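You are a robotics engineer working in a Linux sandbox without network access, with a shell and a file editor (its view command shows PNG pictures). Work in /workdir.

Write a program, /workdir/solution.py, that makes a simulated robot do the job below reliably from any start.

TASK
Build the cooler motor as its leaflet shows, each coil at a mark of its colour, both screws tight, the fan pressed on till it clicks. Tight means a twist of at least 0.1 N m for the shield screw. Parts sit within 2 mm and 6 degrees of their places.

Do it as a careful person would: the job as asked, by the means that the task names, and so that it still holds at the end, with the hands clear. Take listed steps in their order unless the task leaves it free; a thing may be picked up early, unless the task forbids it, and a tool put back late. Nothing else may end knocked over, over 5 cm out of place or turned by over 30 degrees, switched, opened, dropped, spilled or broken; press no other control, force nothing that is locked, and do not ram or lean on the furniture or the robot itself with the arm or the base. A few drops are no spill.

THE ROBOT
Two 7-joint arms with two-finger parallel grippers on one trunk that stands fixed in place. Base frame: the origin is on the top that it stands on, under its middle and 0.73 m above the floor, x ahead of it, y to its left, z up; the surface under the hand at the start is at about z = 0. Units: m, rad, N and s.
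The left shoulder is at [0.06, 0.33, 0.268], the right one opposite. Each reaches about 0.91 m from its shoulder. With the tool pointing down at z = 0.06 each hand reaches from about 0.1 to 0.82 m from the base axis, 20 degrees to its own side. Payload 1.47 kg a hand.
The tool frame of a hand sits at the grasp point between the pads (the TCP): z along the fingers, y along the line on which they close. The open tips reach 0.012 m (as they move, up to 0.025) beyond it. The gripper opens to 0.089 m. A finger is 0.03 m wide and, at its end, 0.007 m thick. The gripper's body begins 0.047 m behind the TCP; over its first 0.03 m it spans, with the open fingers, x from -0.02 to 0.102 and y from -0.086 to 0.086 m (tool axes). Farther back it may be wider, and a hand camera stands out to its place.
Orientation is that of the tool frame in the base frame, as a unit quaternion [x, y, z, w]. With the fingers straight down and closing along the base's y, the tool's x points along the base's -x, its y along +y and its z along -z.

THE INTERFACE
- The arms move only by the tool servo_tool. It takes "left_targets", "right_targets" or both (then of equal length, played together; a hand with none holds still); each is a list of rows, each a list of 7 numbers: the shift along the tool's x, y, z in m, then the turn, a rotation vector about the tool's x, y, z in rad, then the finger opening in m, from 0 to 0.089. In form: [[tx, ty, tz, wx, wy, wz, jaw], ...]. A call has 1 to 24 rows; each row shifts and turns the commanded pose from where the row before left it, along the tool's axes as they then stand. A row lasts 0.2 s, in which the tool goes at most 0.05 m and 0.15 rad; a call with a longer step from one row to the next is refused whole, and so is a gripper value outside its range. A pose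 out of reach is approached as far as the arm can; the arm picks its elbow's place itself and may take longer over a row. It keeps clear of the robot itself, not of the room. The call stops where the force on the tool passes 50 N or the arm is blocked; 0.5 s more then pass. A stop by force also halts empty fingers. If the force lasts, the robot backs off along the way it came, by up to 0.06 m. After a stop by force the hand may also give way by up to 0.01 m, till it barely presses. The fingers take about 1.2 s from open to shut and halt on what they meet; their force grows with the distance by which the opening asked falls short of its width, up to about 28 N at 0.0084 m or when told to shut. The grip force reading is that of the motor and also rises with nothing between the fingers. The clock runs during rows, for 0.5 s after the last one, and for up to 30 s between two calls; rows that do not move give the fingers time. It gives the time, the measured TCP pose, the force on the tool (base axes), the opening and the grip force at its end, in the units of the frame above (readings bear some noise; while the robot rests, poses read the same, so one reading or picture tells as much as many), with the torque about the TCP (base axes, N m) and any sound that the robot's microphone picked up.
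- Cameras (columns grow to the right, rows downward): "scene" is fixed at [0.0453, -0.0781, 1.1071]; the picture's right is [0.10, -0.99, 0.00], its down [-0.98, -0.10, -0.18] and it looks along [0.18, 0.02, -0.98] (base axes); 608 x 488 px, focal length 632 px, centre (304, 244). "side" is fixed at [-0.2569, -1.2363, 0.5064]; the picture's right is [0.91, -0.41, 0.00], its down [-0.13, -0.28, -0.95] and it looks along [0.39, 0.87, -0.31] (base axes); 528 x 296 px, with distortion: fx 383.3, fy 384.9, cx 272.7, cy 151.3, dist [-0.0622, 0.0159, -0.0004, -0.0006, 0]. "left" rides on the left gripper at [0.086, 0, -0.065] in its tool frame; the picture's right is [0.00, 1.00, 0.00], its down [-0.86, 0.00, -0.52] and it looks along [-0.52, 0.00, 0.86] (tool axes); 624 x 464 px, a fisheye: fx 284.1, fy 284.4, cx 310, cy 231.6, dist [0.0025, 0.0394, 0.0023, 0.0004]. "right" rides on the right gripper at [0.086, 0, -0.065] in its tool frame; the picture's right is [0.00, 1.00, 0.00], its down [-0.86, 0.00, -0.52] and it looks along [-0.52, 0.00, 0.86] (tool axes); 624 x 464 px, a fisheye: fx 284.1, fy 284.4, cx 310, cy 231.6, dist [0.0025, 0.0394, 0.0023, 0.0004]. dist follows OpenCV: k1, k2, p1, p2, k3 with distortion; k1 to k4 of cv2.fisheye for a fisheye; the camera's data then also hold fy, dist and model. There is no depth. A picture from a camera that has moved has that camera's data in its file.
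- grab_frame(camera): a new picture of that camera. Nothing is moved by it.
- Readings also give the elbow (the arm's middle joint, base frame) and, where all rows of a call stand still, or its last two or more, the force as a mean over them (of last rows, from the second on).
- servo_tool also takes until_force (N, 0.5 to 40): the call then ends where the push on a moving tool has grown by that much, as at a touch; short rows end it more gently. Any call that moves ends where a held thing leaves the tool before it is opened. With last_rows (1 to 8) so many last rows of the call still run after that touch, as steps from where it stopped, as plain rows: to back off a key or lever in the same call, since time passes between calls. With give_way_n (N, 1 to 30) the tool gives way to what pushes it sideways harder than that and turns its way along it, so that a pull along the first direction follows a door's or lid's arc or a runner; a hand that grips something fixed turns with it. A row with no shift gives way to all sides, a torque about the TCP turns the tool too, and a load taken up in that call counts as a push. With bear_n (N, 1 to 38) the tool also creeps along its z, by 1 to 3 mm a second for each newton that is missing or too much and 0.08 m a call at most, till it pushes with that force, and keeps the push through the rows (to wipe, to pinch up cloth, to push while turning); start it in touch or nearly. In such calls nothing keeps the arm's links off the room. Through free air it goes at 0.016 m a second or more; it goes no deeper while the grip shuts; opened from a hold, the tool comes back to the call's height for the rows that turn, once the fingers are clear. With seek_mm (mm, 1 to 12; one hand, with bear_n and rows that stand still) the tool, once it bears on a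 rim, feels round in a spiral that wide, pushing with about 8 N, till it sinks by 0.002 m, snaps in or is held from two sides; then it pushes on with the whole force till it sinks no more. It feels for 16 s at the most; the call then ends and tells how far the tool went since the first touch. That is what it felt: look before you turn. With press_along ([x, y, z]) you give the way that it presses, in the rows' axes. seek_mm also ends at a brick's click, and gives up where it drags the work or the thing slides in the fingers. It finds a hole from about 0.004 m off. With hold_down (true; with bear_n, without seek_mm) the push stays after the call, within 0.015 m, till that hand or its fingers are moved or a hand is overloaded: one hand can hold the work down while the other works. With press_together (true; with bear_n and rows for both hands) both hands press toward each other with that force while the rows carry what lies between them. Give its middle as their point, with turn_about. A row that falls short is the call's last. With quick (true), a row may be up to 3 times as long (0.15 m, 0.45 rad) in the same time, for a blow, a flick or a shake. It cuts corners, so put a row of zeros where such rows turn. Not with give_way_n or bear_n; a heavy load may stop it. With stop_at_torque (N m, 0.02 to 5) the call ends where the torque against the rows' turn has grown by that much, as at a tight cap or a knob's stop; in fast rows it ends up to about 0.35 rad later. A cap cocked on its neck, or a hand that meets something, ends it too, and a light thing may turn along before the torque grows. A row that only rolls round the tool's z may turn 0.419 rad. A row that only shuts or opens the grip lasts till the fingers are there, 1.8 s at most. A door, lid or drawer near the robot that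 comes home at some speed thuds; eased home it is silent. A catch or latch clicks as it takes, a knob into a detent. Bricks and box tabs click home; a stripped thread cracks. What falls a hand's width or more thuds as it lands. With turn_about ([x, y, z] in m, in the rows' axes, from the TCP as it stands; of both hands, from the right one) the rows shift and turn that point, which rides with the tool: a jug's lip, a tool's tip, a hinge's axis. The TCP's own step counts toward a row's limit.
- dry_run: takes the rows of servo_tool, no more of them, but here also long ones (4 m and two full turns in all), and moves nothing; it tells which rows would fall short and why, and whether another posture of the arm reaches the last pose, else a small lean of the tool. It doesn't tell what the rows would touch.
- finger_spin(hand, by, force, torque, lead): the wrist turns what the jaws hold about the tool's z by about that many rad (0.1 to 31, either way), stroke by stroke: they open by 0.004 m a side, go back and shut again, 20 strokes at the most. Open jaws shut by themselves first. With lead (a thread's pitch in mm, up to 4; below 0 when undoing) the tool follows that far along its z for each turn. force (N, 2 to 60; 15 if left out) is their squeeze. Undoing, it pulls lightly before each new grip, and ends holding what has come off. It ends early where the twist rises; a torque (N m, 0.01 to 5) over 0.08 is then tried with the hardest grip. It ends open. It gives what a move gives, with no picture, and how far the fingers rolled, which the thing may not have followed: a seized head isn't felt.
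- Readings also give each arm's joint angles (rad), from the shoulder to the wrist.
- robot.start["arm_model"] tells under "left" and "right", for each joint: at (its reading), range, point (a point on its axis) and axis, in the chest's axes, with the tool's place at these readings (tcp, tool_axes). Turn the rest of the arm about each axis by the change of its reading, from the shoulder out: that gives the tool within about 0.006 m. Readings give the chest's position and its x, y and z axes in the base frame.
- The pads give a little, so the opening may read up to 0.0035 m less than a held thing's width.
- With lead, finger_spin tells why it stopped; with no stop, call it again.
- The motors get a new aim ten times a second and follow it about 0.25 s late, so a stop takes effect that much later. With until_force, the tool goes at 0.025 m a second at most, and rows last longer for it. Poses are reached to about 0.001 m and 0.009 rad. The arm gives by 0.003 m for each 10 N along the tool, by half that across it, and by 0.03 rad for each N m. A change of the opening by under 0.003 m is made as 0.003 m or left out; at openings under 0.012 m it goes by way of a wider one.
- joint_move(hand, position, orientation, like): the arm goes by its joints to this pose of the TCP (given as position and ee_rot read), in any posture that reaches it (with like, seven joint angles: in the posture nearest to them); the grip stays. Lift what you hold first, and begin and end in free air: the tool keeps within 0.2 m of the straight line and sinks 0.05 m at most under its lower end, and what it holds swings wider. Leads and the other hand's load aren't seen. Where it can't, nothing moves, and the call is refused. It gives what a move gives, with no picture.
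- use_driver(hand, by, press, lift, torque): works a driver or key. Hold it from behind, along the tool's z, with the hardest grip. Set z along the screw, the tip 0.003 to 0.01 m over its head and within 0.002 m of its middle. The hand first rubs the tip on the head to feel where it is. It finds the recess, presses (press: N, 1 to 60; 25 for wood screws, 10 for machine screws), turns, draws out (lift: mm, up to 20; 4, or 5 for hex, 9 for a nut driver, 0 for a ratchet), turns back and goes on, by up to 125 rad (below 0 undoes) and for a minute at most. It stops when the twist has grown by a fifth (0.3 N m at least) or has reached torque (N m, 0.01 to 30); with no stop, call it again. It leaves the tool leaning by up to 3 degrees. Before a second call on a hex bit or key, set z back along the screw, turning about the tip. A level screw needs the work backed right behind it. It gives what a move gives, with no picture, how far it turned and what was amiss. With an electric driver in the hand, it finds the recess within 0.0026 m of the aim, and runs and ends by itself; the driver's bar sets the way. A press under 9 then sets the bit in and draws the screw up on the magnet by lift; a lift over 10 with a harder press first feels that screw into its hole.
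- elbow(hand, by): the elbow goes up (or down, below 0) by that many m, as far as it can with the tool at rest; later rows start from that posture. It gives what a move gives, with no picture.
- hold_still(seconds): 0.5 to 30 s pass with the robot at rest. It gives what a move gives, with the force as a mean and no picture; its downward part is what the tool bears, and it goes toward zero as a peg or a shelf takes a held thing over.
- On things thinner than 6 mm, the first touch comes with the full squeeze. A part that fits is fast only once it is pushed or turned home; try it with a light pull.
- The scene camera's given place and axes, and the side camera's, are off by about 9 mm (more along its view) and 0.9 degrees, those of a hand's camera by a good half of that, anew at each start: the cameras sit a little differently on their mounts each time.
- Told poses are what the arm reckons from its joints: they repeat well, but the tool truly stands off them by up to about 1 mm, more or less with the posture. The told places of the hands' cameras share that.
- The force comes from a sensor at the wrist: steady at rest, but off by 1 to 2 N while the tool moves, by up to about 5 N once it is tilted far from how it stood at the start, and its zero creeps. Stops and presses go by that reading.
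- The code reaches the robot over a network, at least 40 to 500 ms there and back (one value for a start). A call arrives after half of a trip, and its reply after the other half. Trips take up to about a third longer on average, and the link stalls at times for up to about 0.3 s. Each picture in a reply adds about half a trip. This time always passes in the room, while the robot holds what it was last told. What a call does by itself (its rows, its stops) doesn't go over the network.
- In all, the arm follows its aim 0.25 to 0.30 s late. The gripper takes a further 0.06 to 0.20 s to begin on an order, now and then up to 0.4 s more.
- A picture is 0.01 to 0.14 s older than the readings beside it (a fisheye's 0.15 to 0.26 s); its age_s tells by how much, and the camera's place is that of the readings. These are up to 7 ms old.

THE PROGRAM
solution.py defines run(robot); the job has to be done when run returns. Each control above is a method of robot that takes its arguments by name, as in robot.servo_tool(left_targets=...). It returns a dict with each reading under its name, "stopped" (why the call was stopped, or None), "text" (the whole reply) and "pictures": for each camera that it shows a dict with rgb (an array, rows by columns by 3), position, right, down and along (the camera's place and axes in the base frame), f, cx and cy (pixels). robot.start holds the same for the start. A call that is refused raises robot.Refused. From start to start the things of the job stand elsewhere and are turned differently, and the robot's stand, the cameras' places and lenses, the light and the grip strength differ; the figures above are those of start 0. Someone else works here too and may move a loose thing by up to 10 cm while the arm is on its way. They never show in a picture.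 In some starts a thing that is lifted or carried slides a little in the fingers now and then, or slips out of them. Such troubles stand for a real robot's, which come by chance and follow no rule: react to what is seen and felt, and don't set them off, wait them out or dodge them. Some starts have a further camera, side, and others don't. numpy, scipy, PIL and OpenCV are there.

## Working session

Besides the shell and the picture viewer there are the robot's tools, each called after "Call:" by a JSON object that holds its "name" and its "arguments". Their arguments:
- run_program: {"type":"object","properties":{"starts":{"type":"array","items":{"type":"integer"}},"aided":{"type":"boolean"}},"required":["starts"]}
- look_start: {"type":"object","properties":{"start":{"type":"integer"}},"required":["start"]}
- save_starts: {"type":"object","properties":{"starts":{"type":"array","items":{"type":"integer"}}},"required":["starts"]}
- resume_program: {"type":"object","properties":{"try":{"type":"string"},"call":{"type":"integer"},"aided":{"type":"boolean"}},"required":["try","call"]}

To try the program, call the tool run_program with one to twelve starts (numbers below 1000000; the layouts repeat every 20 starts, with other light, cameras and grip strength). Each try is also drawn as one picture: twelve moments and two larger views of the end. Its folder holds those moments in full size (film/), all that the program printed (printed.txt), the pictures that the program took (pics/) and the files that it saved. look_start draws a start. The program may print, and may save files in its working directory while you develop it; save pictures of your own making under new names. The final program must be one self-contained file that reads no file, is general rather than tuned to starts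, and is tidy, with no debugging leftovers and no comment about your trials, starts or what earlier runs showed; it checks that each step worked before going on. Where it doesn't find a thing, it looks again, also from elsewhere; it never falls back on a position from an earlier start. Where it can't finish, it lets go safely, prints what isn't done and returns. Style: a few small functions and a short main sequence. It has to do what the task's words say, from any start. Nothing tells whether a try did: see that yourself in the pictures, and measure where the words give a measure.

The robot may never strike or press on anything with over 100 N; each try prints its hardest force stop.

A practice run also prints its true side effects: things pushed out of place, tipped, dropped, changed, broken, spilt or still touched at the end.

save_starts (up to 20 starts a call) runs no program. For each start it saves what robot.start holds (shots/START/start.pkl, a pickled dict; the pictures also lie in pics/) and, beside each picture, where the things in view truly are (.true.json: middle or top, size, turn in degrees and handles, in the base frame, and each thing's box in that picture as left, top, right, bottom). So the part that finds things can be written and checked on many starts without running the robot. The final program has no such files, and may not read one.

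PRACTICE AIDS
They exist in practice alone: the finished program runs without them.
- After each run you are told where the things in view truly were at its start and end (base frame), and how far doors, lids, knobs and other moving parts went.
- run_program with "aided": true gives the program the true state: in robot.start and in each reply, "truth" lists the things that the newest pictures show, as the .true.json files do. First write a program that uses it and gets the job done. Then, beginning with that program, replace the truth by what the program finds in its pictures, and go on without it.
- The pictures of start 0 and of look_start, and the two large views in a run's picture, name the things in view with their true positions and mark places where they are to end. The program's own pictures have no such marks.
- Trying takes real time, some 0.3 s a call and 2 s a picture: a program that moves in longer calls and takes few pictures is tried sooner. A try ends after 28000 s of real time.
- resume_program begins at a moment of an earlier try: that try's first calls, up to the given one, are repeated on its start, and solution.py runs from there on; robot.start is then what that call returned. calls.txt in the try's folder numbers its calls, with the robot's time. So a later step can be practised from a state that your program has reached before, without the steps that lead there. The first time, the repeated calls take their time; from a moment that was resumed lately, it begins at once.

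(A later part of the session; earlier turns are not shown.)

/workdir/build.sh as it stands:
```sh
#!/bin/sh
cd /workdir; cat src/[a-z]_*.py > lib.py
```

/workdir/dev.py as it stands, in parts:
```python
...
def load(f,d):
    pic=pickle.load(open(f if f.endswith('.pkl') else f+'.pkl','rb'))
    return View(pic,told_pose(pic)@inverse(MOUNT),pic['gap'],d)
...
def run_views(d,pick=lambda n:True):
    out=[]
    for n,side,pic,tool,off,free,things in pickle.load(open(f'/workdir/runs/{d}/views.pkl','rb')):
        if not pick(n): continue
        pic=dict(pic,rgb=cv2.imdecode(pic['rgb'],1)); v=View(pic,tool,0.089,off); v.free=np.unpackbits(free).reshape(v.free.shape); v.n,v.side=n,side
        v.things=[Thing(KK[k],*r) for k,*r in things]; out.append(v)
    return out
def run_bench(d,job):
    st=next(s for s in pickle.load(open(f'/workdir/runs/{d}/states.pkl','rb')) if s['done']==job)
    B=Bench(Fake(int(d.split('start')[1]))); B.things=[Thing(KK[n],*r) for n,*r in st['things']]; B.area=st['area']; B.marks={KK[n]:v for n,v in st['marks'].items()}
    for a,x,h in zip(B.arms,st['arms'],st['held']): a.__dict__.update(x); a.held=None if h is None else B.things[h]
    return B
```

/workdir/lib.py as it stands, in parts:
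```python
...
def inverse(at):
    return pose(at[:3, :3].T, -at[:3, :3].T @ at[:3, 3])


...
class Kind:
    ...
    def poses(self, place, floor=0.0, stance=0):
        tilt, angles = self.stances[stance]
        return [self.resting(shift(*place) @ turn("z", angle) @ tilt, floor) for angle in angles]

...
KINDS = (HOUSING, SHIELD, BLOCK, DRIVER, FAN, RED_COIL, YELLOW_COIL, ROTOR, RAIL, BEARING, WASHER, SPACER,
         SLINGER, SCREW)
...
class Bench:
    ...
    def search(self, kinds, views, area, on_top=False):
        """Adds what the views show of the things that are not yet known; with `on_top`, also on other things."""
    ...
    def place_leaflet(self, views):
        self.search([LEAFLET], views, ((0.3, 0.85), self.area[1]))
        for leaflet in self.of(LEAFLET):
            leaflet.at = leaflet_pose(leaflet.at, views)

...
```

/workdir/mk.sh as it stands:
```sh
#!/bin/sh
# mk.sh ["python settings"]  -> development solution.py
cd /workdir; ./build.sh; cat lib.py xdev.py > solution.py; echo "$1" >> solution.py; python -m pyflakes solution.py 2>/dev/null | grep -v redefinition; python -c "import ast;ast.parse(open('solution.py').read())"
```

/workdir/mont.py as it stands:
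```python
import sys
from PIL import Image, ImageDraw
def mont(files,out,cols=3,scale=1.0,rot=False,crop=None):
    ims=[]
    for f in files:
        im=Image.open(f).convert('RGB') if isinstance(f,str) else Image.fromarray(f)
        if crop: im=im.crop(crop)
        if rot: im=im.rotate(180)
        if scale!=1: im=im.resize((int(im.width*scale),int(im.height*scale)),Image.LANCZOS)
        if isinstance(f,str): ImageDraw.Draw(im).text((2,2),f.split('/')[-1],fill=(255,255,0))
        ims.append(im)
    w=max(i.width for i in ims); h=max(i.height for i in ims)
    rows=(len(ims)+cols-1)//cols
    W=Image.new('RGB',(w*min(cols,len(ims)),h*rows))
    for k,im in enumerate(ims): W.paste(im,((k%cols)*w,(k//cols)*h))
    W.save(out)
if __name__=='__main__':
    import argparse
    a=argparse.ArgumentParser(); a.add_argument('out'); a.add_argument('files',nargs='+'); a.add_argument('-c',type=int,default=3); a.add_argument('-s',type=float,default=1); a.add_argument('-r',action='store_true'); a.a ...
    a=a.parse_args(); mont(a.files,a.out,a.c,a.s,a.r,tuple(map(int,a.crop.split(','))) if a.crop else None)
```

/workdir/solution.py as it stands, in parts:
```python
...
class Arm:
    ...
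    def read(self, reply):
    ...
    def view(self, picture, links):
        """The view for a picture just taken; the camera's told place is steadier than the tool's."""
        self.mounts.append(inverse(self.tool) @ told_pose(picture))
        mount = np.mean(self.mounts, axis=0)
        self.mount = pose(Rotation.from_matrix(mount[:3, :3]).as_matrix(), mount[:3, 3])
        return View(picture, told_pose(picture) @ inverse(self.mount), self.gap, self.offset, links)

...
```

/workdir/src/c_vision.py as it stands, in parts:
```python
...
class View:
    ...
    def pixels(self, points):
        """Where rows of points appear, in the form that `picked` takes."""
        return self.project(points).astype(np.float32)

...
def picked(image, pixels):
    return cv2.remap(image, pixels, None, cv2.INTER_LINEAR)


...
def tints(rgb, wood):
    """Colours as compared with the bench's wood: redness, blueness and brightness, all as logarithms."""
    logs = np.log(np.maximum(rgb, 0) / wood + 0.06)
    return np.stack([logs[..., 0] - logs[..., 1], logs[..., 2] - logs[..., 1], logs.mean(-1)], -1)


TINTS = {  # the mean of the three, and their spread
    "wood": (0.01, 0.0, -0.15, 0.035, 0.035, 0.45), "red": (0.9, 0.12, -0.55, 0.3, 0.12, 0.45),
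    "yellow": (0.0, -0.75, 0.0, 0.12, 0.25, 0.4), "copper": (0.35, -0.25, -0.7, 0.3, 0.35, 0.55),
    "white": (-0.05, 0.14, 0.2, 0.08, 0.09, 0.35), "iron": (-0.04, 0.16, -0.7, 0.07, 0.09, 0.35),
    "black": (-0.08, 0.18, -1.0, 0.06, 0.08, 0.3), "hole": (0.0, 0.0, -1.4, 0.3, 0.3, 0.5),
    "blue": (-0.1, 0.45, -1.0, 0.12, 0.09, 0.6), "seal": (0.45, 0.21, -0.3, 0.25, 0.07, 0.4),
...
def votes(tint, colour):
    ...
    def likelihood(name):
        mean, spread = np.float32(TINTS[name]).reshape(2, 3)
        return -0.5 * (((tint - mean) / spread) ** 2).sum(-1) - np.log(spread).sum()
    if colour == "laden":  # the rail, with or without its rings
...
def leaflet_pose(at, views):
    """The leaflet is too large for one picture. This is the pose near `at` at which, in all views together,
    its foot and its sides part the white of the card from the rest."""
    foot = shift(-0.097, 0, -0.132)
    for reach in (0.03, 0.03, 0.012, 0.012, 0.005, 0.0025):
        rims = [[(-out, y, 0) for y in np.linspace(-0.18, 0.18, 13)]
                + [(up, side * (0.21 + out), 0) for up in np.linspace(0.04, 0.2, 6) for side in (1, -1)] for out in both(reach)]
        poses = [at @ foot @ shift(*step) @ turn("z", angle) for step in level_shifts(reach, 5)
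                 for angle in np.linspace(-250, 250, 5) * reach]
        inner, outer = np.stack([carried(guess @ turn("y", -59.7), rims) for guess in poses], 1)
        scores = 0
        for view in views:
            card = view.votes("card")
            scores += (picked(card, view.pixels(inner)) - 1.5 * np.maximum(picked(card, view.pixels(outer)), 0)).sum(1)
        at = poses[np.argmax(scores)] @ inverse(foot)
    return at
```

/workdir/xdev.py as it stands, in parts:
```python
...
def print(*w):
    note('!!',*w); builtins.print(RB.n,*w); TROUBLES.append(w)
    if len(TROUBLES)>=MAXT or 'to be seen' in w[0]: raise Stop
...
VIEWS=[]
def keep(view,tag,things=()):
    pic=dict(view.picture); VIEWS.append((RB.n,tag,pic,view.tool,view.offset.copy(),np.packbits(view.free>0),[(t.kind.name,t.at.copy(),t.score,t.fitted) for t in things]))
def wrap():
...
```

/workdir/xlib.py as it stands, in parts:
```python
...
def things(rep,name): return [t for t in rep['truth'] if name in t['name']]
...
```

```bash
cd /workdir; python - <<'E'
p='xdev.py'; s=open(p).read()
s=s.replace("pic=dict(view.picture); VIEWS","pic=dict(view.picture); pic['rgb']=cv2.imencode('.jpg',pic['rgb'],[1,97,cv2.IMWRITE_JPEG_SAMPLING_FACTOR,cv2.IMWRITE_JPEG_SAMPLING_FACTOR_444])[1]; VIEWS")
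import re
s=re.sub(r"        for v in VIEWS: v\[2\]\['rgb'\].*\n","",s)
open(p,'w').write(s)
E
./mk.sh "STOP=99; MAXT=8"; tail -3 solution.py; (nohup sh -c 'while true; do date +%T; free -m | sed -n 2p; top -b -n 2 -d 5 | awk "/^top/{n++} n==2" | sed -n "3p;8,17p" | cut -c1-100; sleep 115; done' > top.txt 2>&1 &) ; echo started
```

```text
            cv2.imwrite(f'snap{k//63}.jpg',np.vstack([np.hstack(part[i:i+9]) for i in range(0,len(part),9)])[...,::-1])
        builtins.print('calls',RB.n,'t',RB.t,'real',round(time.time()-t0))
STOP=99; MAXT=8
started
```

Call:
{"name": "run_program", "arguments": {"starts": [2,5,10,13,16,18], "aided": true}}

```text
start 2: the simulator could not run this start; take another

start 5: the simulator could not run this start; take another

start 10: the simulator could not run this start; take another

start 13: the simulator could not run this start; take another

start 16: the simulator could not run this start; take another

start 18: the simulator could not run this start; take another
```

```bash
cd /workdir; ls -lt runs | head -8; cat top.txt | head -30; ls runs/027* 2>/dev/null | head -20
```

```text
total 152
drwxr-xr-x 4 agent agent 4096 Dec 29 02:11 027_start16
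drwxr-xr-x 4 agent agent 4096 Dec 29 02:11 027_start5
drwxr-xr-x 4 agent agent 4096 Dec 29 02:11 027_start13
drwxr-xr-x 4 agent agent 4096 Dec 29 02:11 027_start18
drwxr-xr-x 4 agent agent 4096 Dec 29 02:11 027_start2
drwxr-xr-x 4 agent agent 4096 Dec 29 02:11 027_start10
drwxr-xr-x 2 agent agent 4096 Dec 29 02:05 024_start0
02:10:38
Mem:            3984         350        3433          13         422        3634
%Cpu(s):  0.2 us,  0.2 sy,  0.0 ni, 99.6 id,  0.0 wa,  0.0 hi,  0.0 si,  0.0 st 
 1150 root      20   0   23728  18120   5540 S   0.8   0.4   0:02.18 python3.13
    1 root      10 -10   63456  13048   9900 S   0.2   0.3   0:02.85 process_a+
  437 root      20   0       0      0      0 I   0.2   0.0   0:00.65 kdamond.0
    2 root      20   0       0      0      0 S   0.0   0.0   0:00.00 kthreadd
    3 root      20   0       0      0      0 S   0.0   0.0   0:00.00 pool_work+
    4 root       0 -20       0      0      0 I   0.0   0.0   0:00.00 kworker/R+
    5 root       0 -20       0      0      0 I   0.0   0.0   0:00.00 kworker/R+
    6 root       0 -20       0      0      0 I   0.0   0.0   0:00.00 kworker/R+
    7 root       0 -20       0      0      0 I   0.0   0.0   0:00.00 kworker/R+
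    8 root       0 -20       0      0      0 I   0.0   0.0   0:00.00 kworker/R+
02:12:38
Mem:            3984        1856        1898          13         452        2128
%Cpu(s): 78.5 us,  1.4 sy,  0.0 ni, 20.1 id,  0.0 wa,  0.0 hi,  0.0 si,  0.0 st 
 1732 agent     20   0  764264 375952  60528 S  68.3   9.2   0:29.47 python3.13
 1729 agent     20   0  699676 310876  60396 S  27.8   7.6   0:27.52 python3.13
 1760 agent     20   0  700304 311728  60576 R  23.4   7.6   0:24.03 python3.13
 1748 agent     20   0  723820 335268  60700 R  20.4   8.2   0:26.78 python3.13
 1744 agent     20   0  698752 310152  60672 R  10.8   7.6   0:26.29 python3.13
 1769 agent     20   0  683540 294912  60624 S   6.2   7.2   0:22.35 python3.13
 1150 root      20   0   23728  18120   5540 S   0.8   0.4   0:02.96 python3.13
    1 root      10 -10   70564  18316   9900 S   0.6   0.4   0:03.50 process_a+
  437 root      20   0       0      0      0 I   0.4   0.0   0:01.02 kdamond.0
   61 root      20   0       0      0      0 I   0.2   0.0   0:00.29 kworker/1+
02:14:46
Mem:            3984        3899          85          13          39          85
%Cpu(s):  0.3 us, 97.8 sy,  0.0 ni,  0.0 id,  1.1 wa,  0.0 hi,  0.8 si,  0.1 st 
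   51 root      20   0       0      0      0 R  42.2   0.0   1:34.37 kswapd0
runs/027_start10:
log.txt
pics
printed.txt
solution.py

runs/027_start13:
log.txt
pics
printed.txt
solution.py

runs/027_start16:
log.txt
pics
printed.txt
solution.py

runs/027_start18:
log.txt
```

```bash
cd /workdir; pkill -f "while true" ; pkill top; ps aux --sort=-rss | head -5 | cut -c1-150; tail -2 runs/027_start2/log.txt | cut -c1-150; grep -n "\.tint\b\|\.rgb\|\.votes" src/*.py xdev.py | cut -c1-170; cat t27.py
```

```text
USER       PID %CPU %MEM    VSZ   RSS TTY      STAT START   TIME COMMAND
root         1  0.7  0.3  65232 12900 ?        S<Ll 02:04   0:20 /process_api --firecracker-init --addr 0.0.0.0:2024 --max-ws-buffer-size 32768 --bloc
agent    12787  0.0  0.1   7112  4236 ?        R    02:51   0:00 ps aux --sort=-rss
agent    12777  0.0  0.0   7696  3472 ?        S    02:51   0:00 sleep 115
  60 spacer 7 [(0.227, 0.011, 0.43), (0.25, 0.152, 0.4)]
  60 slinger 4 [(0.465, -0.047, 0.68)]
src/c_vision.py:12:        self.rgb = picture["rgb"].astype(np.float32)
src/c_vision.py:14:        rows, columns = self.rgb.shape[:2]
src/c_vision.py:19:        small = self.rgb[::2, ::2]
src/c_vision.py:23:        self.tint = tints(self.rgb, self.wood)
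src/c_vision.py:24:        self.votes = lru_cache(maxsize=None)(lambda colour: votes(self.tint, colour) * self.free)
src/c_vision.py:130:        self.rgb, self.free = picked(view.rgb, pixels), picked(view.free, pixels) > 0
src/c_vision.py:158:    image = np.sqrt(np.maximum(patch.rgb, 0) / patch.wood)
src/c_vision.py:230:                    sums[row] += picked(view.votes(colour), these).sum(1) * (0.4 if row else 1)
src/c_vision.py:232:                    sums[row] -= 0.6 * np.maximum(picked(view.votes(kind.key), these), 0).sum(1)
src/c_vision.py:272:        sums[:, rows] += weight * np.array([np.maximum(picked(view.votes(kind.key), pixels), 0),
src/c_vision.py:273:                                            picked(view.votes("wood"), pixels) > -0.2, np.ones(weight.shape)])
src/c_vision.py:294:            card = view.votes("card")
src/f_moves.py:205:        kind = max(bench.marks, key=lambda kind: sum(picked(view.votes(kind.key), view.pixels(mark)) for view in views))
xdev.py:29:    p=Patch(view,at[:3,3],1.25*kind.radius+0.006,n); im=np.clip(255*(np.maximum(p.rgb,0)/255)**(1/1.4),0,255).astype(np.uint8)
from dev import *
import sys,lib
for d in sys.argv[1:]:
    B=run_bench(d,1); n1=next(s['n'] for s in pickle.load(open(f'runs/{d}/states.pkl','rb')) if s['done']==1)
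    vs=run_views(d,lambda n:0<n<=n1)
    for v in vs: v.offset=B.arms[v.side=='right'].offset
    B.things=B.things[:1]; H=B.things[0]
    truth=all_truth(int(d.split('start')[1])); log=[]; lib.note=lambda *a: log.append(a); T=[]
    for k in KINDS:
        t0=time.time(); B.search([k],vs if k is not LEAFLET else vs[12:],B.area if k is not LEAFLET else square(H.place,.45)); T.append(time.time()-t0)
    print(d,np.round(T,1),round(sum(T)))
    for name,n,found in log:
        ok=lambda f: any(kind_of(t).name==name and length(np.array(t['centre'][:2])-f[:2])<.008 for t in truth)
        print('  ',name,n,' '.join(f'{f[2]}' if ok(f) else f'[{f[0]},{f[1]}:{f[2]}]' for f in found))
    for t in truth:
        k=kind_of(t); c=np.array(t['centre']); b=min(B.of(k),key=lambda x:length(x.place-c),default=None)
        if b is None or length(b.place-c)>.003 or ('coil' in k.name and abs((heading(b.at[:3,0])-t['yaw']+180)%360-180)>6): print('  BAD',k.name,c,t['yaw'],t['tilt'],b and (b.place,round(heading(b.at[:3,0])),b.at[2,2].round(2)))
```

```bash
cd /workdir; python - <<'E'
p='src/c_vision.py'; s=open(p).read()
s=s.replace('''        self.rgb = picture["rgb"].astype(np.float32)
''','''        self.rgb = picture["rgb"]
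''')
s=s.replace('''        self.tint = tints(self.rgb, self.wood)
        self.votes = lru_cache(maxsize=None)(lambda colour: votes(self.tint, colour) * self.free)
''','''
    @lru_cache(maxsize=128)
    def _votes(self, colour):
        return np.int16(1000 * votes(tints(self.rgb, self.wood), colour) * self.free)

    def votes(self, colour, pixels):
        return picked(self._votes(colour), pixels) / np.float32(1000)
''')
s=s.replace("picked(view.rgb, pixels), picked","picked(np.float32(view.rgb), pixels), picked")
s=s.replace("picked(view.votes(colour), these)","view.votes(colour, these)")
s=s.replace("picked(view.votes(kind.key), these)","view.votes(kind.key, these)")
s=s.replace('''np.array([np.maximum(picked(view.votes(kind.key), pixels), 0),
                                            picked(view.votes("wood"), pixels) > -0.2, np.ones(weight.shape)])''','''np.array([np.maximum(view.votes(kind.key, pixels), 0), view.votes("wood", pixels) > -0.2,
                                            np.ones(weight.shape)])''')
s=s.replace('''        scores = 0
        for view in views:
            card = view.votes("card")
            scores += (picked(card, view.pixels(inner)) - 1.5 * np.maximum(picked(card, view.pixels(outer)), 0)).sum(1)
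        at = poses[np.argmax(scores)] @ inverse(foot)''','''        scores = sum(view.votes("card", view.pixels(inner)) - 1.5 * np.maximum(view.votes("card", view.pixels(outer)), 0)
                     for view in views)
        at = poses[scores.sum(1).argmax()] @ inverse(foot)''')
s=s.replace("logs = np.log(np.maximum(rgb, 0) / wood + 0.06)\n    return np.stack([logs[..., 0] - logs[..., 1], logs[..., 2] - logs[..., 1], logs.mean(-1)], -1)",
 "red, green, blue = cv2.split(np.log(rgb / np.float32(wood) + 0.06))\n    return np.array([red - green, blue - green, (red + green + blue) / 3])")
s=s.replace('''        mean, spread = np.float32(TINTS[name]).reshape(2, 3)
        return -0.5 * (((tint - mean) / spread) ** 2).sum(-1) - np.log(spread).sum()''','''        mean, spread = np.float32(TINTS[name]).reshape(2, 3, 1, 1)
        return -0.5 * (((tint - mean) / spread) ** 2).sum(0) - np.log(spread).sum()''')
open(p,'w').write(s)
p='src/f_moves.py'; s=open(p).read()
s=s.replace("picked(view.votes(kind.key), view.pixels(mark))","view.votes(kind.key, view.pixels(mark))")
open(p,'w').write(s)
E
./build.sh; cat > t38.py <<'E'
from dev import *
import sys,lib,resource
d=sys.argv[1]; rss=lambda: resource.getrusage(0).ru_maxrss//1024
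print('base',rss())
B=run_bench(d,1); n1=next(s['n'] for s in pickle.load(open(f'runs/{d}/states.pkl','rb')) if s['done']==1)
vs=run_views(d,lambda n:0<n<=n1); print('views',len(vs),rss())
for v in vs: v.offset=B.arms[v.side=='right'].offset
B.things=B.things[:1]; log=[]; lib.note=lambda *a: log.append(a)
t0=time.time(); B.place_leaflet(vs); print('leaflet',rss(),time.time()-t0)
for k in KINDS: B.search([k],vs,B.area); print(k.name,rss(),round(time.time()-t0),end='; ')
for l in log: print(l)
E
python t38.py 022_start2
```

```text
base 96
views 26 166
leaflet 197 1.5183663368225098
housing 197 2; shield 229 4; block 241 6; driver 268 12; fan 268 13; red coil 273 21; yellow coil 273 27; rotor 273 28; rail 273 31; bearing 273 35; washer 273 36; spacer 273 39; slinger 273 40; screw 273 44; ('leaflet', 1, [(0.677, -0.101, 0.45)])
('shield', 2, [(0.434, 0.176, 0.81)])
('block', 3, [(0.444, -0.231, 0.76)])
('driver', 21, [(0.318, -0.262, 0.59)])
('fan', 5, [(0.532, 0.377, 0.73)])
('red coil', 8, [(0.202, 0.361, 0.24), (0.095, 0.01, 0.51), (0.136, 0.132, 0.18), (0.201, 0.06, 0.32)])
('yellow coil', 6, [(0.316, 0.138, 0.37), (0.391, 0.288, 0.33), (0.256, 0.146, 0.49), (0.251, 0.209, 0.29)])
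('rotor', 13, [(0.167, -0.108, 0.8)])
('rail', 3, [(0.241, -0.236, 0.61)])
('bearing', 18, [(0.239, -0.228, 0.51), (0.24, -0.284, 0.48), (0.565, 0.096, 0.4), (0.561, 0.09, 0.42), (0.584, 0.21, 0.38), (0.562, 0.217, 0.49), (0.539, -0.095, 0.52)])
('washer', 3, [(0.239, -0.173, 0.45), (0.465, -0.047, 0.03)])
('spacer', 18, [(0.228, 0.011, 0.38), (0.053, -0.018, 0.09)])
('slinger', 11, [(0.465, -0.046, 0.69)])
('screw', 37, [(0.533, 0.082, 0.22), (0.386, -0.162, 0.46), (0.543, -0.199, 0.17), (0.548, 0.077, -0.23), (0.539, -0.111, 0.12), (0.534, 0.209, 0.19), (0.633, 0.219, 0.13), (0.584, 0.211, 0.1), (0.602, 0.212, 0.14), (0.537, 0.108, 0.18)])
```

```bash
cd /workdir; for s in 2 5 10 13 16 18; do echo "--- $s"; cut -c1-230 runs/027_start$s/log.txt | head -24; done | grep -v "^ *[0-9]* \(shield\|block\|fan\|rotor\|washer\)"
```

```text
--- 2
   0 ===== finding the parts
   0 ===== job 0 t 0 real 0 cpu 0
   0 leaflet 2 [(0.63, 0.013, 0.88)]
   0 housing 3 [(0.354, 0.008, 0.73)]
  15 calibrated left [-0.001  -0.0027  0.0078 -0.0087  0.0043  0.0016  0.0012  0.0012 -0.0099] 0.26 [0.26 0.1  0.43 0.29 0.48 0.53]
  32 calibrated right [-0.0032 -0.0013 -0.0044 -0.0015  0.0008  0.0002 -0.0014  0.0002  0.0086] 0.19 [0.21 0.18 0.23 0.68 0.29 0.14]
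  60 driver 15 [(0.319, -0.262, 0.69)]
  60 red coil 7 [(0.095, 0.012, 0.65), (0.204, 0.364, 0.55), (0.201, 0.06, 0.42), (0.137, 0.133, 0.37)]
  60 yellow coil 5 [(0.391, 0.29, 0.54), (0.256, 0.146, 0.6), (0.316, 0.138, 0.48), (0.251, 0.21, 0.4)]
  60 rail 3 [(0.24, -0.234, 0.69)]
  60 bearing 7 [(0.239, -0.227, 0.7), (0.239, -0.283, 0.55)]
  60 spacer 7 [(0.227, 0.011, 0.43), (0.25, 0.152, 0.4)]
  60 slinger 4 [(0.465, -0.047, 0.68)]
--- 5
   0 ===== finding the parts
   0 ===== job 0 t 0 real 0 cpu 1
   0 leaflet 1 [(0.634, -0.09, 0.79)]
   0 housing 2 [(0.351, -0.092, 0.61)]
  16 calibrated left [-0.0011  0.0044  0.004   0.0074  0.0089  0.0097  0.0042  0.0008 -0.0067] 0.29 [0.51 0.23 1.18 0.26 0.31 0.37]
  31 calibrated right [-0.0019  0.0037  0.0021  0.0076  0.0067 -0.0029  0.0005  0.0009  0.0136] 0.35 [0.34 0.41 0.27 0.38 0.56 0.59]
  59 driver 18 [(0.36, -0.42, 0.64)]
  59 red coil 8 [(0.193, -0.042, 0.45), (0.207, 0.289, 0.32), (0.174, 0.129, 0.37), (0.123, 0.042, 0.4)]
  59 yellow coil 5 [(0.209, 0.027, 0.55), (0.298, 0.253, 0.44), (0.293, 0.123, 0.47), (0.357, 0.22, 0.51)]
  59 rail 2 [(0.241, -0.335, 0.61)]
  59 bearing 9 [(0.24, -0.384, 0.67), (0.24, -0.328, 0.67)]
--- 10
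   0 ===== finding the parts
   0 ===== job 0 t 0 real 0 cpu 0
   0 leaflet 1 [(0.628, 0.017, 0.83)]
   0 housing 2 [(0.415, 0.182, 0.16), (0.358, 0.017, 0.44)]
  16 calibrated left [-0.0009 -0.0007 -0.0051 -0.0009 -0.0108 -0.0005 -0.0032 -0.0059 -0.0058] 0.15 [0.21 0.14 0.2  0.21 0.14 0.3 ]
  31 calibrated right [-0.0022 -0.0018  0.0034 -0.019   0.0049  0.008  -0.0013 -0.0007  0.0012] 0.25 [0.4  0.42 0.17 0.21 0.53 0.19]
  60 driver 15 [(0.373, -0.324, 0.67)]
  60 red coil 7 [(0.217, 0.041, 0.56), (0.24, 0.26, 0.47), (0.255, 0.396, 0.54)]
  60 yellow coil 5 [(0.254, 0.126, 0.55), (0.217, 0.19, 0.39), (0.3, 0.262, 0.52), (0.298, 0.335, 0.49)]
--- 13
   0 ===== finding the parts
   0 ===== job 0 t 0 real 0 cpu 1
   0 leaflet 1 [(0.638, -0.293, 0.79)]
   0 housing 2 [(0.36, -0.288, 0.31)]
  16 calibrated left [ 0.     -0.0016 -0.0005 -0.0156 -0.0022  0.0171 -0.0046 -0.0026 -0.0925] 0.35 [0.3  0.75 0.22 0.51 0.31 1.11]
  31 calibrated right [ 0.004  -0.0029  0.0029  0.0058  0.0029 -0.0077 -0.     -0.0007  0.0258] 0.35 [0.4  0.74 0.36 0.31 0.36 0.47]
  61 driver 18 [(0.306, -0.559, 0.69)]
  61 red coil 7 [(0.245, -0.197, 0.63), (0.064, -0.106, 0.36), (0.354, 0.018, 0.49), (0.171, -0.191, 0.42)]
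  61 yellow coil 5 [(0.259, -0.09, 0.3), (0.313, -0.152, 0.39), (0.319, -0.107, 0.29), (0.207, 0.078, 0.53)]
  61 rail 3 [(0.242, -0.532, 0.48), (0.242, -0.537, 0.61)]
  61 bearing 9 [(0.241, -0.529, 0.47), (0.241, -0.585, 0.59)]
  61 spacer 4 [(0.211, -0.095, 0.38)]
  61 slinger 7 [(0.261, -0.338, 0.61)]
  61 screw 28 [(0.445, -0.354, 0.48), (0.296, -0.394, 0.39), (0.347, -0.239, -0.08), (0.538, -0.088, 0.17), (0.243, -0.629, 0.07), (0.068, 0.008, -0.12), (0.536, -0.12, -0.01), (0.027, 0.04, 0.36), (0.1, 0.279, 0.44)]
  61 leaflet [ 0.6304 -0.2921  0.1319] -1 1.0 0.79
  61 housing [ 0.3554 -0.2914  0.021 ] 0 1.0 0.31
  61 driver [ 0.306  -0.5589  0.0126] -10 -0.06 0.69
--- 16
   0 ===== finding the parts
   0 ===== job 0 t 0 real 0 cpu 1
   0 leaflet 3 [(0.63, -0.093, 0.81)]
   0 housing 2 [(0.355, -0.091, 0.59)]
  15 calibrated left [ 0.0001 -0.0027 -0.0015 -0.0072  0.0072 -0.007  -0.0003  0.0005  0.0056] 0.17 [0.18 0.2  0.22 0.17 0.22 0.21]
  31 calibrated right [-0.0029  0.0031 -0.0055  0.0096  0.0099 -0.009  -0.0004 -0.      0.0024] 0.18 [0.4  0.36 0.19 0.21 0.16 0.22]
  59 driver 15 [(0.338, -0.424, 0.54)]
  59 red coil 8 [(0.282, 0.031, 0.59), (0.182, 0.327, 0.61), (0.206, 0.101, 0.59), (0.171, -0.035, 0.63)]
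  59 yellow coil 5 [(0.185, -0.083, 0.62), (0.313, 0.114, 0.63), (0.162, 0.257, 0.57), (0.207, 0.159, 0.48)]
  59 rail 3 [(0.24, -0.336, 0.67)]
  59 bearing 10 [(0.239, -0.384, 0.73), (0.239, -0.328, 0.72)]
  59 spacer 8 [(0.187, 0.016, 0.36), (0.231, -0.376, -0.32)]
  59 slinger 6 [(0.229, -0.02, 0.81)]
  59 screw 21 [(0.437, -0.198, 0.78), (0.32, -0.243, 0.47), (0.329, -0.364, 0.54), (0.327, -0.349, 0.51), (0.331, -0.39, 0.49), (0.534, -0.289, 0.43), (0.333, -0.411, 0.67), (0.533, 0.109, 0.46), (0.334, -0.033, 0.06)]
  59 leaflet [ 0.6306 -0.0853  0.132 ] 0 1.0 0.81
  59 housing [ 0.354  -0.0907  0.0211] 0 1.0 0.59
  59 driver [ 0.3378 -0.4242  0.0127] -7 -0.03 0.54
--- 18
   0 ===== finding the parts
   0 ===== job 0 t 0 real 0 cpu 1
   0 leaflet 1 [(0.634, -0.098, 0.75)]
   0 housing 2 [(0.36, -0.09, 0.46), (0.163, -0.118, 0.26)]
  15 calibrated left [ 0.0006  0.0008 -0.0115 -0.0015  0.015   0.0029 -0.0047  0.001   0.0045] 0.32 [0.18 0.41 0.43 0.36 0.33 0.53]
  31 calibrated right [-0.0006  0.001   0.0096  0.0011 -0.004   0.0059 -0.0005 -0.0009 -0.0053] 0.13 [0.25 0.17 0.28 0.09 0.1  0.23]
  59 driver 17 [(0.317, -0.422, 0.65)]
```

Call:
{"name": "run_program", "arguments": {"starts": [0,2,5,7,10,13,16,18], "aided": true}}

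```text
start 0: the program ran to its end; ended at 466 s after 180 calls; force stops 0; side effects: none; picture: runs/028_start0/film.png
truly, at the start (base frame, m): blued spring washer middle [0.24, -0.272, 0.015], turned -90.0 degrees; sealed motor bearing middle [0.24, -0.327, 0.018], turned -90.0 degrees; red pole coil middle [0.259, 0.05, 0.02], turned -99.0 degrees; yellow pole coil middle [0.316, 0.023, 0.02], turned -43.0 degrees; red pole coil middle [0.092, 0.008, 0.02], turned -97.0 degrees; yellow pole coil middle [0.289, 0.103, 0.02], turned -35.0 degrees; red pole coil middle [0.155, 0.179, 0.02], turned -37.0 degrees; yellow pole coil middle [0.307, 0.202, 0.02], turned -12.0 degrees; red pole coil middle [0.163, 0.232, 0.02], turned 83.0 degrees; yellow pole coil middle [0.224, 0.175, 0.02], turned -178.0 degrees; cage rotor middle [0.527, -0.387, 0.042], turned -80.0 degrees; brass rotor spacer middle [0.171, -0.457, 0.005], turned -79.0 degrees; sealed motor bearing middle [0.24, -0.383, 0.018], turned -90.0 degrees; upper motor shield middle [0.435, 0.075, 0.013], turned -10.0 degrees; black water slinger middle [0.483, -0.156, 0.003], turned -38.0 degrees; shield screw middle [0.334, -0.278, 0.004], turned 94.0 degrees
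truly, at the end (base frame, m): blued spring washer middle [0.24, -0.272, 0.015], turned -90.0 degrees; sealed motor bearing middle [0.24, -0.327, 0.018], turned -90.0 degrees; red pole coil middle [0.259, 0.05, 0.02], turned -99.0 degrees; yellow pole coil middle [0.316, 0.023, 0.02], turned -43.0 degrees; red pole coil middle [0.092, 0.008, 0.02], turned -97.0 degrees; yellow pole coil middle [0.289, 0.103, 0.02], turned -35.0 degrees; red pole coil middle [0.155, 0.179, 0.02], turned -37.0 degrees; yellow pole coil middle [0.307, 0.202, 0.02], turned -12.0 degrees; red pole coil middle [0.163, 0.232, 0.02], turned 83.0 degrees; yellow pole coil middle [0.224, 0.175, 0.02], turned -178.0 degrees; cage rotor middle [0.527, -0.387, 0.042], turned -80.0 degrees; brass rotor spacer middle [0.171, -0.457, 0.005], turned -79.0 degrees; sealed motor bearing middle [0.24, -0.383, 0.018], turned -90.0 degrees; upper motor shield middle [0.435, 0.075, 0.013], turned -10.0 degrees; black water slinger middle [0.483, -0.156, 0.003], turned -38.0 degrees; shield screw middle [0.334, -0.278, 0.004], turned 94.0 degrees
63 the washer is not where it was; trying again
76 the washer is not where it was; trying again
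180 no washer is to be seen; trying again
calls 180 t 465.5 real 670

start 2: the program ran to its end; ended at 894 s after 391 calls; force stops 0; side effects: none; picture: runs/028_start2/film.png
truly, at the start (base frame, m): blued spring washer middle [0.24, -0.172, 0.015], turned -90.0 degrees; sealed motor bearing middle [0.24, -0.227, 0.018], turned -90.0 degrees; red pole coil middle [0.095, 0.012, 0.02], turned -175.0 degrees; yellow pole coil middle [0.315, 0.139, 0.02], turned 35.0 degrees; red pole coil middle [0.201, 0.061, 0.02], turned 92.0 degrees; yellow pole coil middle [0.251, 0.21, 0.02], turned 17.0 degrees; red pole coil middle [0.135, 0.133, 0.02], turned 54.0 degrees; yellow pole coil middle [0.255, 0.146, 0.02], turned -119.0 degrees; red pole coil middle [0.204, 0.364, 0.02], turned -127.0 degrees; yellow pole coil middle [0.393, 0.289, 0.02], turned -18.0 degrees; cage rotor middle [0.168, -0.107, 0.042], turned -63.0 degrees; brass rotor spacer middle [0.227, 0.01, 0.005], turned 99.0 degrees; sealed motor bearing middle [0.24, -0.283, 0.018], turned -90.0 degrees; upper motor shield middle [0.435, 0.175, 0.013], turned -10.0 degrees; black water slinger middle [0.466, -0.048, 0.003], turned -112.0 degrees; shield screw middle [0.498, -0.203, 0.004], turned 91.0 degrees
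truly, at the end (base frame, m): blued spring washer middle [0.354, 0.01, 0.006], turned 132.0 degrees; sealed motor bearing middle [0.354, 0.009, 0.011], turned -163.0 degrees; red pole coil middle [0.39, 0.008, 0.03], turned 0.0 degrees; yellow pole coil middle [0.315, 0.139, 0.02], turned 35.0 degrees; red pole coil middle [0.319, 0.011, 0.03], turned 179.0 degrees; yellow pole coil middle [0.251, 0.21, 0.02], turned 17.0 degrees; red pole coil middle [0.135, 0.133, 0.02], turned 54.0 degrees; yellow pole coil middle [0.255, 0.146, 0.02], turned -119.0 degrees; red pole coil middle [0.355, 0.045, 0.03], turned 89.0 degrees; yellow pole coil middle [0.393, 0.289, 0.02], turned -18.0 degrees; cage rotor middle [0.168, -0.107, 0.042], turned -63.0 degrees; brass rotor spacer middle [0.227, 0.01, 0.005], turned 99.0 degrees; sealed motor bearing middle [0.24, -0.283, 0.018], turned -90.0 degrees; upper motor shield middle [0.435, 0.175, 0.013], turned -10.0 degrees; black water slinger middle [0.466, -0.048, 0.003], turned -112.0 degrees; shield screw middle [0.498, -0.203, 0.004], turned 91.0 degrees
195 the left arm finds no way; trying again
272 the red coil is not where it was; trying again
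286 the red coil is not where it was; trying again
382 no red coil is to be seen; trying again
calls 382 t 893.4 real 1257

start 5: the program ran to its end; ended at 417 s after 184 calls; force stops 0; side effects: none; picture: runs/028_start5/film.png
truly, at the start (base frame, m): blued spring washer middle [0.24, -0.272, 0.015], turned -90.0 degrees; sealed motor bearing middle [0.24, -0.327, 0.018], turned -90.0 degrees; red pole coil middle [0.193, -0.042, 0.02], turned 144.0 degrees; yellow pole coil middle [0.208, 0.027, 0.02], turned 1.0 degrees; red pole coil middle [0.124, 0.042, 0.02], turned 85.0 degrees; yellow pole coil middle [0.293, 0.123, 0.02], turned -5.0 degrees; red pole coil middle [0.173, 0.129, 0.02], turned 72.0 degrees; yellow pole coil middle [0.357, 0.221, 0.02], turned 56.0 degrees; red pole coil middle [0.205, 0.29, 0.02], turned -133.0 degrees; yellow pole coil middle [0.297, 0.253, 0.02], turned -162.0 degrees; cage rotor middle [0.484, -0.213, 0.042], turned -71.0 degrees; brass rotor spacer middle [0.139, -0.109, 0.005], turned 88.0 degrees; sealed motor bearing middle [0.24, -0.383, 0.018], turned -90.0 degrees; upper motor shield middle [0.435, 0.075, 0.013], turned -10.0 degrees; black water slinger middle [0.104, -0.256, 0.003], turned -31.0 degrees; shield screw middle [0.408, -0.282, 0.004], turned 33.0 degrees
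truly, at the end (base frame, m): blued spring washer middle [0.24, -0.272, 0.015], turned -90.0 degrees; sealed motor bearing middle [0.24, -0.327, 0.018], turned -90.0 degrees; red pole coil middle [0.193, -0.042, 0.02], turned 144.0 degrees; yellow pole coil middle [0.208, 0.027, 0.02], turned 1.0 degrees; red pole coil middle [0.124, 0.042, 0.02], turned 85.0 degrees; yellow pole coil middle [0.293, 0.123, 0.02], turned -5.0 degrees; red pole coil middle [0.173, 0.129, 0.02], turned 72.0 degrees; yellow pole coil middle [0.357, 0.221, 0.02], turned 56.0 degrees; red pole coil middle [0.205, 0.29, 0.02], turned -133.0 degrees; yellow pole coil middle [0.297, 0.253, 0.02], turned -162.0 degrees; cage rotor middle [0.484, -0.213, 0.042], turned -71.0 degrees; sealed motor bearing middle [0.24, -0.383, 0.018], turned -90.0 degrees; upper motor shield middle [0.435, 0.075, 0.013], turned -10.0 degrees; black water slinger middle [0.104, -0.256, 0.003], turned -31.0 degrees; shield screw middle [0.408, -0.282, 0.004], turned 33.0 degrees; shield screw middle [0.519, -0.362, 0.004], turned -14.0 degrees
63 the washer is not where it was; trying again
76 the washer is not where it was; trying again
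184 no washer is to be seen; trying again
calls 184 t 416.6 real 633

start 7: the program ran to its end; ended at 922 s after 373 calls; force stops 0; side effects: none; picture: runs/028_start7/film.png
truly, at the start (base frame, m): blued spring washer middle [0.24, -0.172, 0.015], turned -90.0 degrees; sealed motor bearing middle [0.24, -0.227, 0.018], turned -90.0 degrees; red pole coil middle [0.265, 0.163, 0.02], turned 106.0 degrees; yellow pole coil middle [0.221, 0.115, 0.02], turned 79.0 degrees; red pole coil middle [0.142, 0.247, 0.02], turned -167.0 degrees; yellow pole coil middle [0.298, 0.216, 0.02], turned -20.0 degrees; red pole coil middle [0.221, 0.255, 0.02], turned 50.0 degrees; yellow pole coil middle [0.331, 0.307, 0.02], turned 112.0 degrees; red pole coil middle [0.18, 0.328, 0.02], turned 40.0 degrees; yellow pole coil middle [0.345, 0.415, 0.02], turned 157.0 degrees; cage rotor middle [0.236, -0.065, 0.042], turned 137.0 degrees; brass rotor spacer middle [0.299, -0.281, 0.005], turned 107.0 degrees; sealed motor bearing middle [0.24, -0.283, 0.018], turned -90.0 degrees; upper motor shield middle [0.435, 0.175, 0.013], turned -10.0 degrees; black water slinger middle [0.167, -0.055, 0.003], turned -138.0 degrees; shield screw middle [0.587, -0.228, 0.004], turned -80.0 degrees
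truly, at the end (base frame, m): sealed motor bearing middle [0.355, 0.01, 0.011], turned -151.0 degrees; red pole coil middle [0.319, 0.01, 0.03], turned -179.0 degrees; yellow pole coil middle [0.221, 0.115, 0.02], turned 79.0 degrees; red pole coil middle [0.355, 0.045, 0.03], turned 89.0 degrees; yellow pole coil middle [0.298, 0.216, 0.02], turned -20.0 degrees; red pole coil middle [0.208, 0.219, 0.012], turned 69.0 degrees; yellow pole coil middle [0.331, 0.307, 0.02], turned 112.0 degrees; red pole coil middle [0.355, -0.026, 0.03], turned -89.0 degrees; yellow pole coil middle [0.345, 0.415, 0.02], turned 157.0 degrees; cage rotor middle [0.236, -0.065, 0.042], turned 137.0 degrees; brass rotor spacer middle [0.299, -0.281, 0.005], turned 107.0 degrees; sealed motor bearing middle [0.24, -0.283, 0.018], turned -90.0 degrees; upper motor shield middle [0.435, 0.175, 0.013], turned -10.0 degrees; black water slinger middle [0.167, -0.055, 0.003], turned -138.0 degrees; shield screw middle [0.587, -0.228, 0.004], turned -80.0 degrees; shield screw middle [0.607, -0.325, 0.004], turned -2.0 degrees
146 the red coil is not where it was; trying again
167 the red coil slipped out; trying again
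265 neither hand gets at the red coil; trying again
274 neither hand gets at the red coil; trying again
373 no red coil is to be seen; trying again
calls 373 t 921.8 real 1225

start 10: the program ran to its end; ended at 975 s after 397 calls; force stops 1, the hardest at 50 N; side effects: none; picture: runs/028_start10/film.png
truly, at the start (base frame, m): blued spring washer middle [0.24, -0.172, 0.015], turned -90.0 degrees; sealed motor bearing middle [0.24, -0.227, 0.018], turned -90.0 degrees; red pole coil middle [0.217, 0.041, 0.02], turned -93.0 degrees; yellow pole coil middle [0.255, 0.127, 0.02], turned -30.0 degrees; red pole coil middle [0.103, 0.206, 0.02], turned -152.0 degrees; yellow pole coil middle [0.218, 0.19, 0.02], turned 129.0 degrees; red pole coil middle [0.242, 0.26, 0.02], turned 125.0 degrees; yellow pole coil middle [0.302, 0.261, 0.02], turned -1.0 degrees; red pole coil middle [0.257, 0.397, 0.02], turned -57.0 degrees; yellow pole coil middle [0.3, 0.335, 0.02], turned -42.0 degrees; cage rotor middle [0.119, -0.158, 0.038], turned 131.0 degrees; brass rotor spacer middle [0.341, -0.121, 0.005], turned 34.0 degrees; sealed motor bearing middle [0.24, -0.283, 0.018], turned -90.0 degrees; upper motor shield middle [0.425, 0.183, 0.013], turned -8.0 degrees; black water slinger middle [0.144, -0.188, 0.003], turned -8.0 degrees; shield screw middle [0.357, -0.167, 0.004], turned 120.0 degrees
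truly, at the end (base frame, m): blued spring washer middle [0.355, 0.01, 0.006], turned 147.0 degrees; sealed motor bearing middle [0.24, -0.227, 0.018], turned -90.0 degrees; red pole coil middle [0.39, 0.01, 0.03], turned -1.0 degrees; yellow pole coil middle [0.255, 0.127, 0.02], turned -30.0 degrees; red pole coil middle [0.103, 0.206, 0.02], turned -152.0 degrees; yellow pole coil middle [0.218, 0.19, 0.02], turned 129.0 degrees; red pole coil middle [0.355, -0.026, 0.03], turned -90.0 degrees; yellow pole coil middle [0.302, 0.261, 0.02], turned -1.0 degrees; red pole coil middle [0.319, 0.01, 0.03], turned 180.0 degrees; yellow pole coil middle [0.3, 0.335, 0.02], turned -42.0 degrees; cage rotor middle [0.119, -0.158, 0.038], turned 131.0 degrees; brass rotor spacer middle [0.341, -0.121, 0.005], turned 34.0 degrees; sealed motor bearing middle [0.355, 0.01, 0.011], turned -53.0 degrees; upper motor shield middle [0.425, 0.183, 0.013], turned -8.0 degrees; black water slinger middle [0.144, -0.188, 0.003], turned -8.0 degrees; shield screw middle [0.357, -0.167, 0.004], turned 120.0 degrees
143 the red coil lies otherwise than it seemed; trying again
188 the red coil lies otherwise than it seemed; trying again
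270 the red coil is not where it was; trying again
286 the red coil is not where it was; trying again
396 no red coil is to be seen; trying again
calls 396 t 974.6 real 1303

start 13: the program ran to its end; ended at 1165 s after 565 calls; force stops 4, the hardest at 50 N; side effects: none; picture: runs/028_start13/film.png
truly, at the start (base frame, m): blued spring washer middle [0.24, -0.472, 0.015], turned -90.0 degrees; sealed motor bearing middle [0.24, -0.527, 0.018], turned -90.0 degrees; red pole coil middle [0.17, -0.189, 0.02], turned 124.0 degrees; yellow pole coil middle [0.313, -0.15, 0.02], turned -6.0 degrees; red pole coil middle [0.245, -0.195, 0.02], turned 0.0 degrees; yellow pole coil middle [0.316, -0.105, 0.02], turned -1.0 degrees; red pole coil middle [0.354, 0.019, 0.02], turned -2.0 degrees; yellow pole coil middle [0.256, -0.089, 0.02], turned 37.0 degrees; red pole coil middle [0.063, -0.105, 0.02], turned -104.0 degrees; yellow pole coil middle [0.207, 0.081, 0.02], turned 175.0 degrees; cage rotor middle [0.153, -0.587, 0.042], turned 118.0 degrees; brass rotor spacer middle [0.211, -0.092, 0.005], turned -95.0 degrees; sealed motor bearing middle [0.24, -0.583, 0.018], turned -90.0 degrees; upper motor shield middle [0.435, -0.125, 0.013], turned -10.0 degrees; black water slinger middle [0.259, -0.336, 0.003], turned 55.0 degrees; shield screw middle [0.296, -0.396, 0.004], turned 50.0 degrees
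truly, at the end (base frame, m): blued spring washer middle [0.352, -0.286, 0.005], turned -10.0 degrees; sealed motor bearing middle [0.24, -0.527, 0.018], turned -90.0 degrees; red pole coil middle [0.317, -0.29, 0.03], turned -172.0 degrees; yellow pole coil middle [0.324, -0.264, 0.03], turned 143.0 degrees; red pole coil middle [0.347, -0.25, 0.03], turned 95.0 degrees; yellow pole coil middle [0.331, -0.314, 0.03], turned -128.0 degrees; red pole coil middle [0.388, -0.281, 0.03], turned 8.0 degrees; yellow pole coil middle [0.381, -0.307, 0.03], turned -37.0 degrees; red pole coil middle [0.357, -0.321, 0.03], turned -82.0 degrees; yellow pole coil middle [0.374, -0.257, 0.03], turned 54.0 degrees; cage rotor middle [0.353, -0.286, 0.049], turned -164.0 degrees; brass rotor spacer middle [0.353, -0.286, 0.049], turned -124.0 degrees; sealed motor bearing middle [0.353, -0.286, 0.01], turned 26.0 degrees; upper motor shield middle [0.435, -0.125, 0.013], turned -10.0 degrees; black water slinger middle [0.259, -0.336, 0.003], turned 55.0 degrees; shield screw middle [0.296, -0.396, 0.004], turned 50.0 degrees
68 there is no room for the fingers at the washer; trying again
164 the motor is not where it was; trying again
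441 the spacer stands 1.5 mm off its seat; trying again
445 the spacer is not where it was; trying again
454 neither hand gets at the spacer; trying again
565 no spacer is to be seen; trying again
calls 565 t 1164.5 real 1764

start 16: the program ran to its end; ended at 506 s after 208 calls; force stops 0; side effects: none; picture: runs/028_start16/film.png
truly, at the start (base frame, m): blued spring washer middle [0.24, -0.272, 0.015], turned -90.0 degrees; sealed motor bearing middle [0.24, -0.327, 0.018], turned -90.0 degrees; red pole coil middle [0.171, -0.034, 0.02], turned -93.0 degrees; yellow pole coil middle [0.185, -0.083, 0.02], turned -164.0 degrees; red pole coil middle [0.284, 0.032, 0.02], turned 22.0 degrees; yellow pole coil middle [0.314, 0.114, 0.02], turned -29.0 degrees; red pole coil middle [0.206, 0.102, 0.02], turned -5.0 degrees; yellow pole coil middle [0.208, 0.159, 0.02], turned 6.0 degrees; red pole coil middle [0.183, 0.327, 0.02], turned 11.0 degrees; yellow pole coil middle [0.163, 0.258, 0.02], turned 157.0 degrees; cage rotor middle [0.352, -0.398, 0.022], turned -91.0 degrees; brass rotor spacer middle [0.187, 0.017, 0.005], turned -112.0 degrees; sealed motor bearing middle [0.24, -0.383, 0.018], turned -90.0 degrees; upper motor shield middle [0.433, 0.08, 0.013], turned -11.0 degrees; black water slinger middle [0.229, -0.019, 0.003], turned -7.0 degrees; shield screw middle [0.319, -0.244, 0.004], turned -1.0 degrees
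truly, at the end (base frame, m): blued spring washer middle [0.24, -0.272, 0.015], turned -90.0 degrees; sealed motor bearing middle [0.24, -0.327, 0.018], turned -90.0 degrees; red pole coil middle [0.171, -0.034, 0.02], turned -93.0 degrees; yellow pole coil middle [0.185, -0.083, 0.02], turned -164.0 degrees; red pole coil middle [0.284, 0.032, 0.02], turned 22.0 degrees; yellow pole coil middle [0.314, 0.114, 0.02], turned -29.0 degrees; red pole coil middle [0.206, 0.102, 0.02], turned -5.0 degrees; yellow pole coil middle [0.208, 0.159, 0.02], turned 6.0 degrees; red pole coil middle [0.183, 0.327, 0.02], turned 11.0 degrees; yellow pole coil middle [0.163, 0.258, 0.02], turned 157.0 degrees; cage rotor middle [0.352, -0.398, 0.022], turned -91.0 degrees; brass rotor spacer middle [0.187, 0.017, 0.005], turned -112.0 degrees; sealed motor bearing middle [0.24, -0.383, 0.018], turned -90.0 degrees; upper motor shield middle [0.433, 0.08, 0.013], turned -11.0 degrees; black water slinger middle [0.229, -0.019, 0.003], turned -7.0 degrees; shield screw middle [0.319, -0.244, 0.004], turned -1.0 degrees
63 the washer is not where it was; trying again
76 the washer is not where it was; trying again
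105 the washer is not where it was; trying again
208 no washer is to be seen; trying again
calls 208 t 505.7 real 719

start 18: the program ran to its end; ended at 460 s after 179 calls; force stops 0; side effects: none; picture: runs/028_start18/film.png
truly, at the start (base frame, m): blued spring washer middle [0.24, -0.272, 0.015], turned -90.0 degrees; sealed motor bearing middle [0.239, -0.327, 0.018], turned -91.0 degrees; red pole coil middle [0.204, 0.021, 0.02], turned -64.0 degrees; yellow pole coil middle [0.276, 0.013, 0.02], turned -1.0 degrees; red pole coil middle [0.218, 0.128, 0.02], turned 112.0 degrees; yellow pole coil middle [0.396, 0.078, 0.02], turned -7.0 degrees; red pole coil middle [0.205, 0.192, 0.02], turned -9.0 degrees; yellow pole coil middle [0.317, 0.077, 0.02], turned 6.0 degrees; red pole coil middle [0.254, 0.351, 0.02], turned 11.0 degrees; yellow pole coil middle [0.302, 0.254, 0.02], turned 108.0 degrees; cage rotor middle [0.475, -0.16, 0.042], turned -70.0 degrees; brass rotor spacer middle [0.111, -0.263, 0.005], turned -45.0 degrees; sealed motor bearing middle [0.24, -0.383, 0.018], turned -90.0 degrees; upper motor shield middle [0.173, -0.127, 0.013], turned -25.0 degrees; black water slinger middle [0.487, -0.289, 0.003], turned -58.0 degrees; shield screw middle [0.39, -0.318, 0.004], turned -42.0 degrees
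truly, at the end (base frame, m): blued spring washer middle [0.24, -0.272, 0.015], turned -90.0 degrees; sealed motor bearing middle [0.239, -0.327, 0.018], turned -91.0 degrees; red pole coil middle [0.204, 0.021, 0.02], turned -64.0 degrees; yellow pole coil middle [0.276, 0.013, 0.02], turned -1.0 degrees; red pole coil middle [0.218, 0.128, 0.02], turned 112.0 degrees; yellow pole coil middle [0.396, 0.078, 0.02], turned -7.0 degrees; red pole coil middle [0.205, 0.192, 0.02], turned -9.0 degrees; yellow pole coil middle [0.317, 0.077, 0.02], turned 6.0 degrees; red pole coil middle [0.254, 0.351, 0.02], turned 11.0 degrees; yellow pole coil middle [0.302, 0.254, 0.02], turned 108.0 degrees; cage rotor middle [0.475, -0.16, 0.042], turned -70.0 degrees; brass rotor spacer middle [0.111, -0.263, 0.005], turned -45.0 degrees; sealed motor bearing middle [0.24, -0.383, 0.018], turned -90.0 degrees; upper motor shield middle [0.173, -0.127, 0.013], turned -25.0 degrees; black water slinger middle [0.487, -0.289, 0.003], turned -58.0 degrees; shield screw middle [0.39, -0.318, 0.004], turned -42.0 degrees
63 the washer is not where it was; trying again
76 the washer is not where it was; trying again
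179 no washer is to be seen; trying again
calls 179 t 459.3 real 651
```

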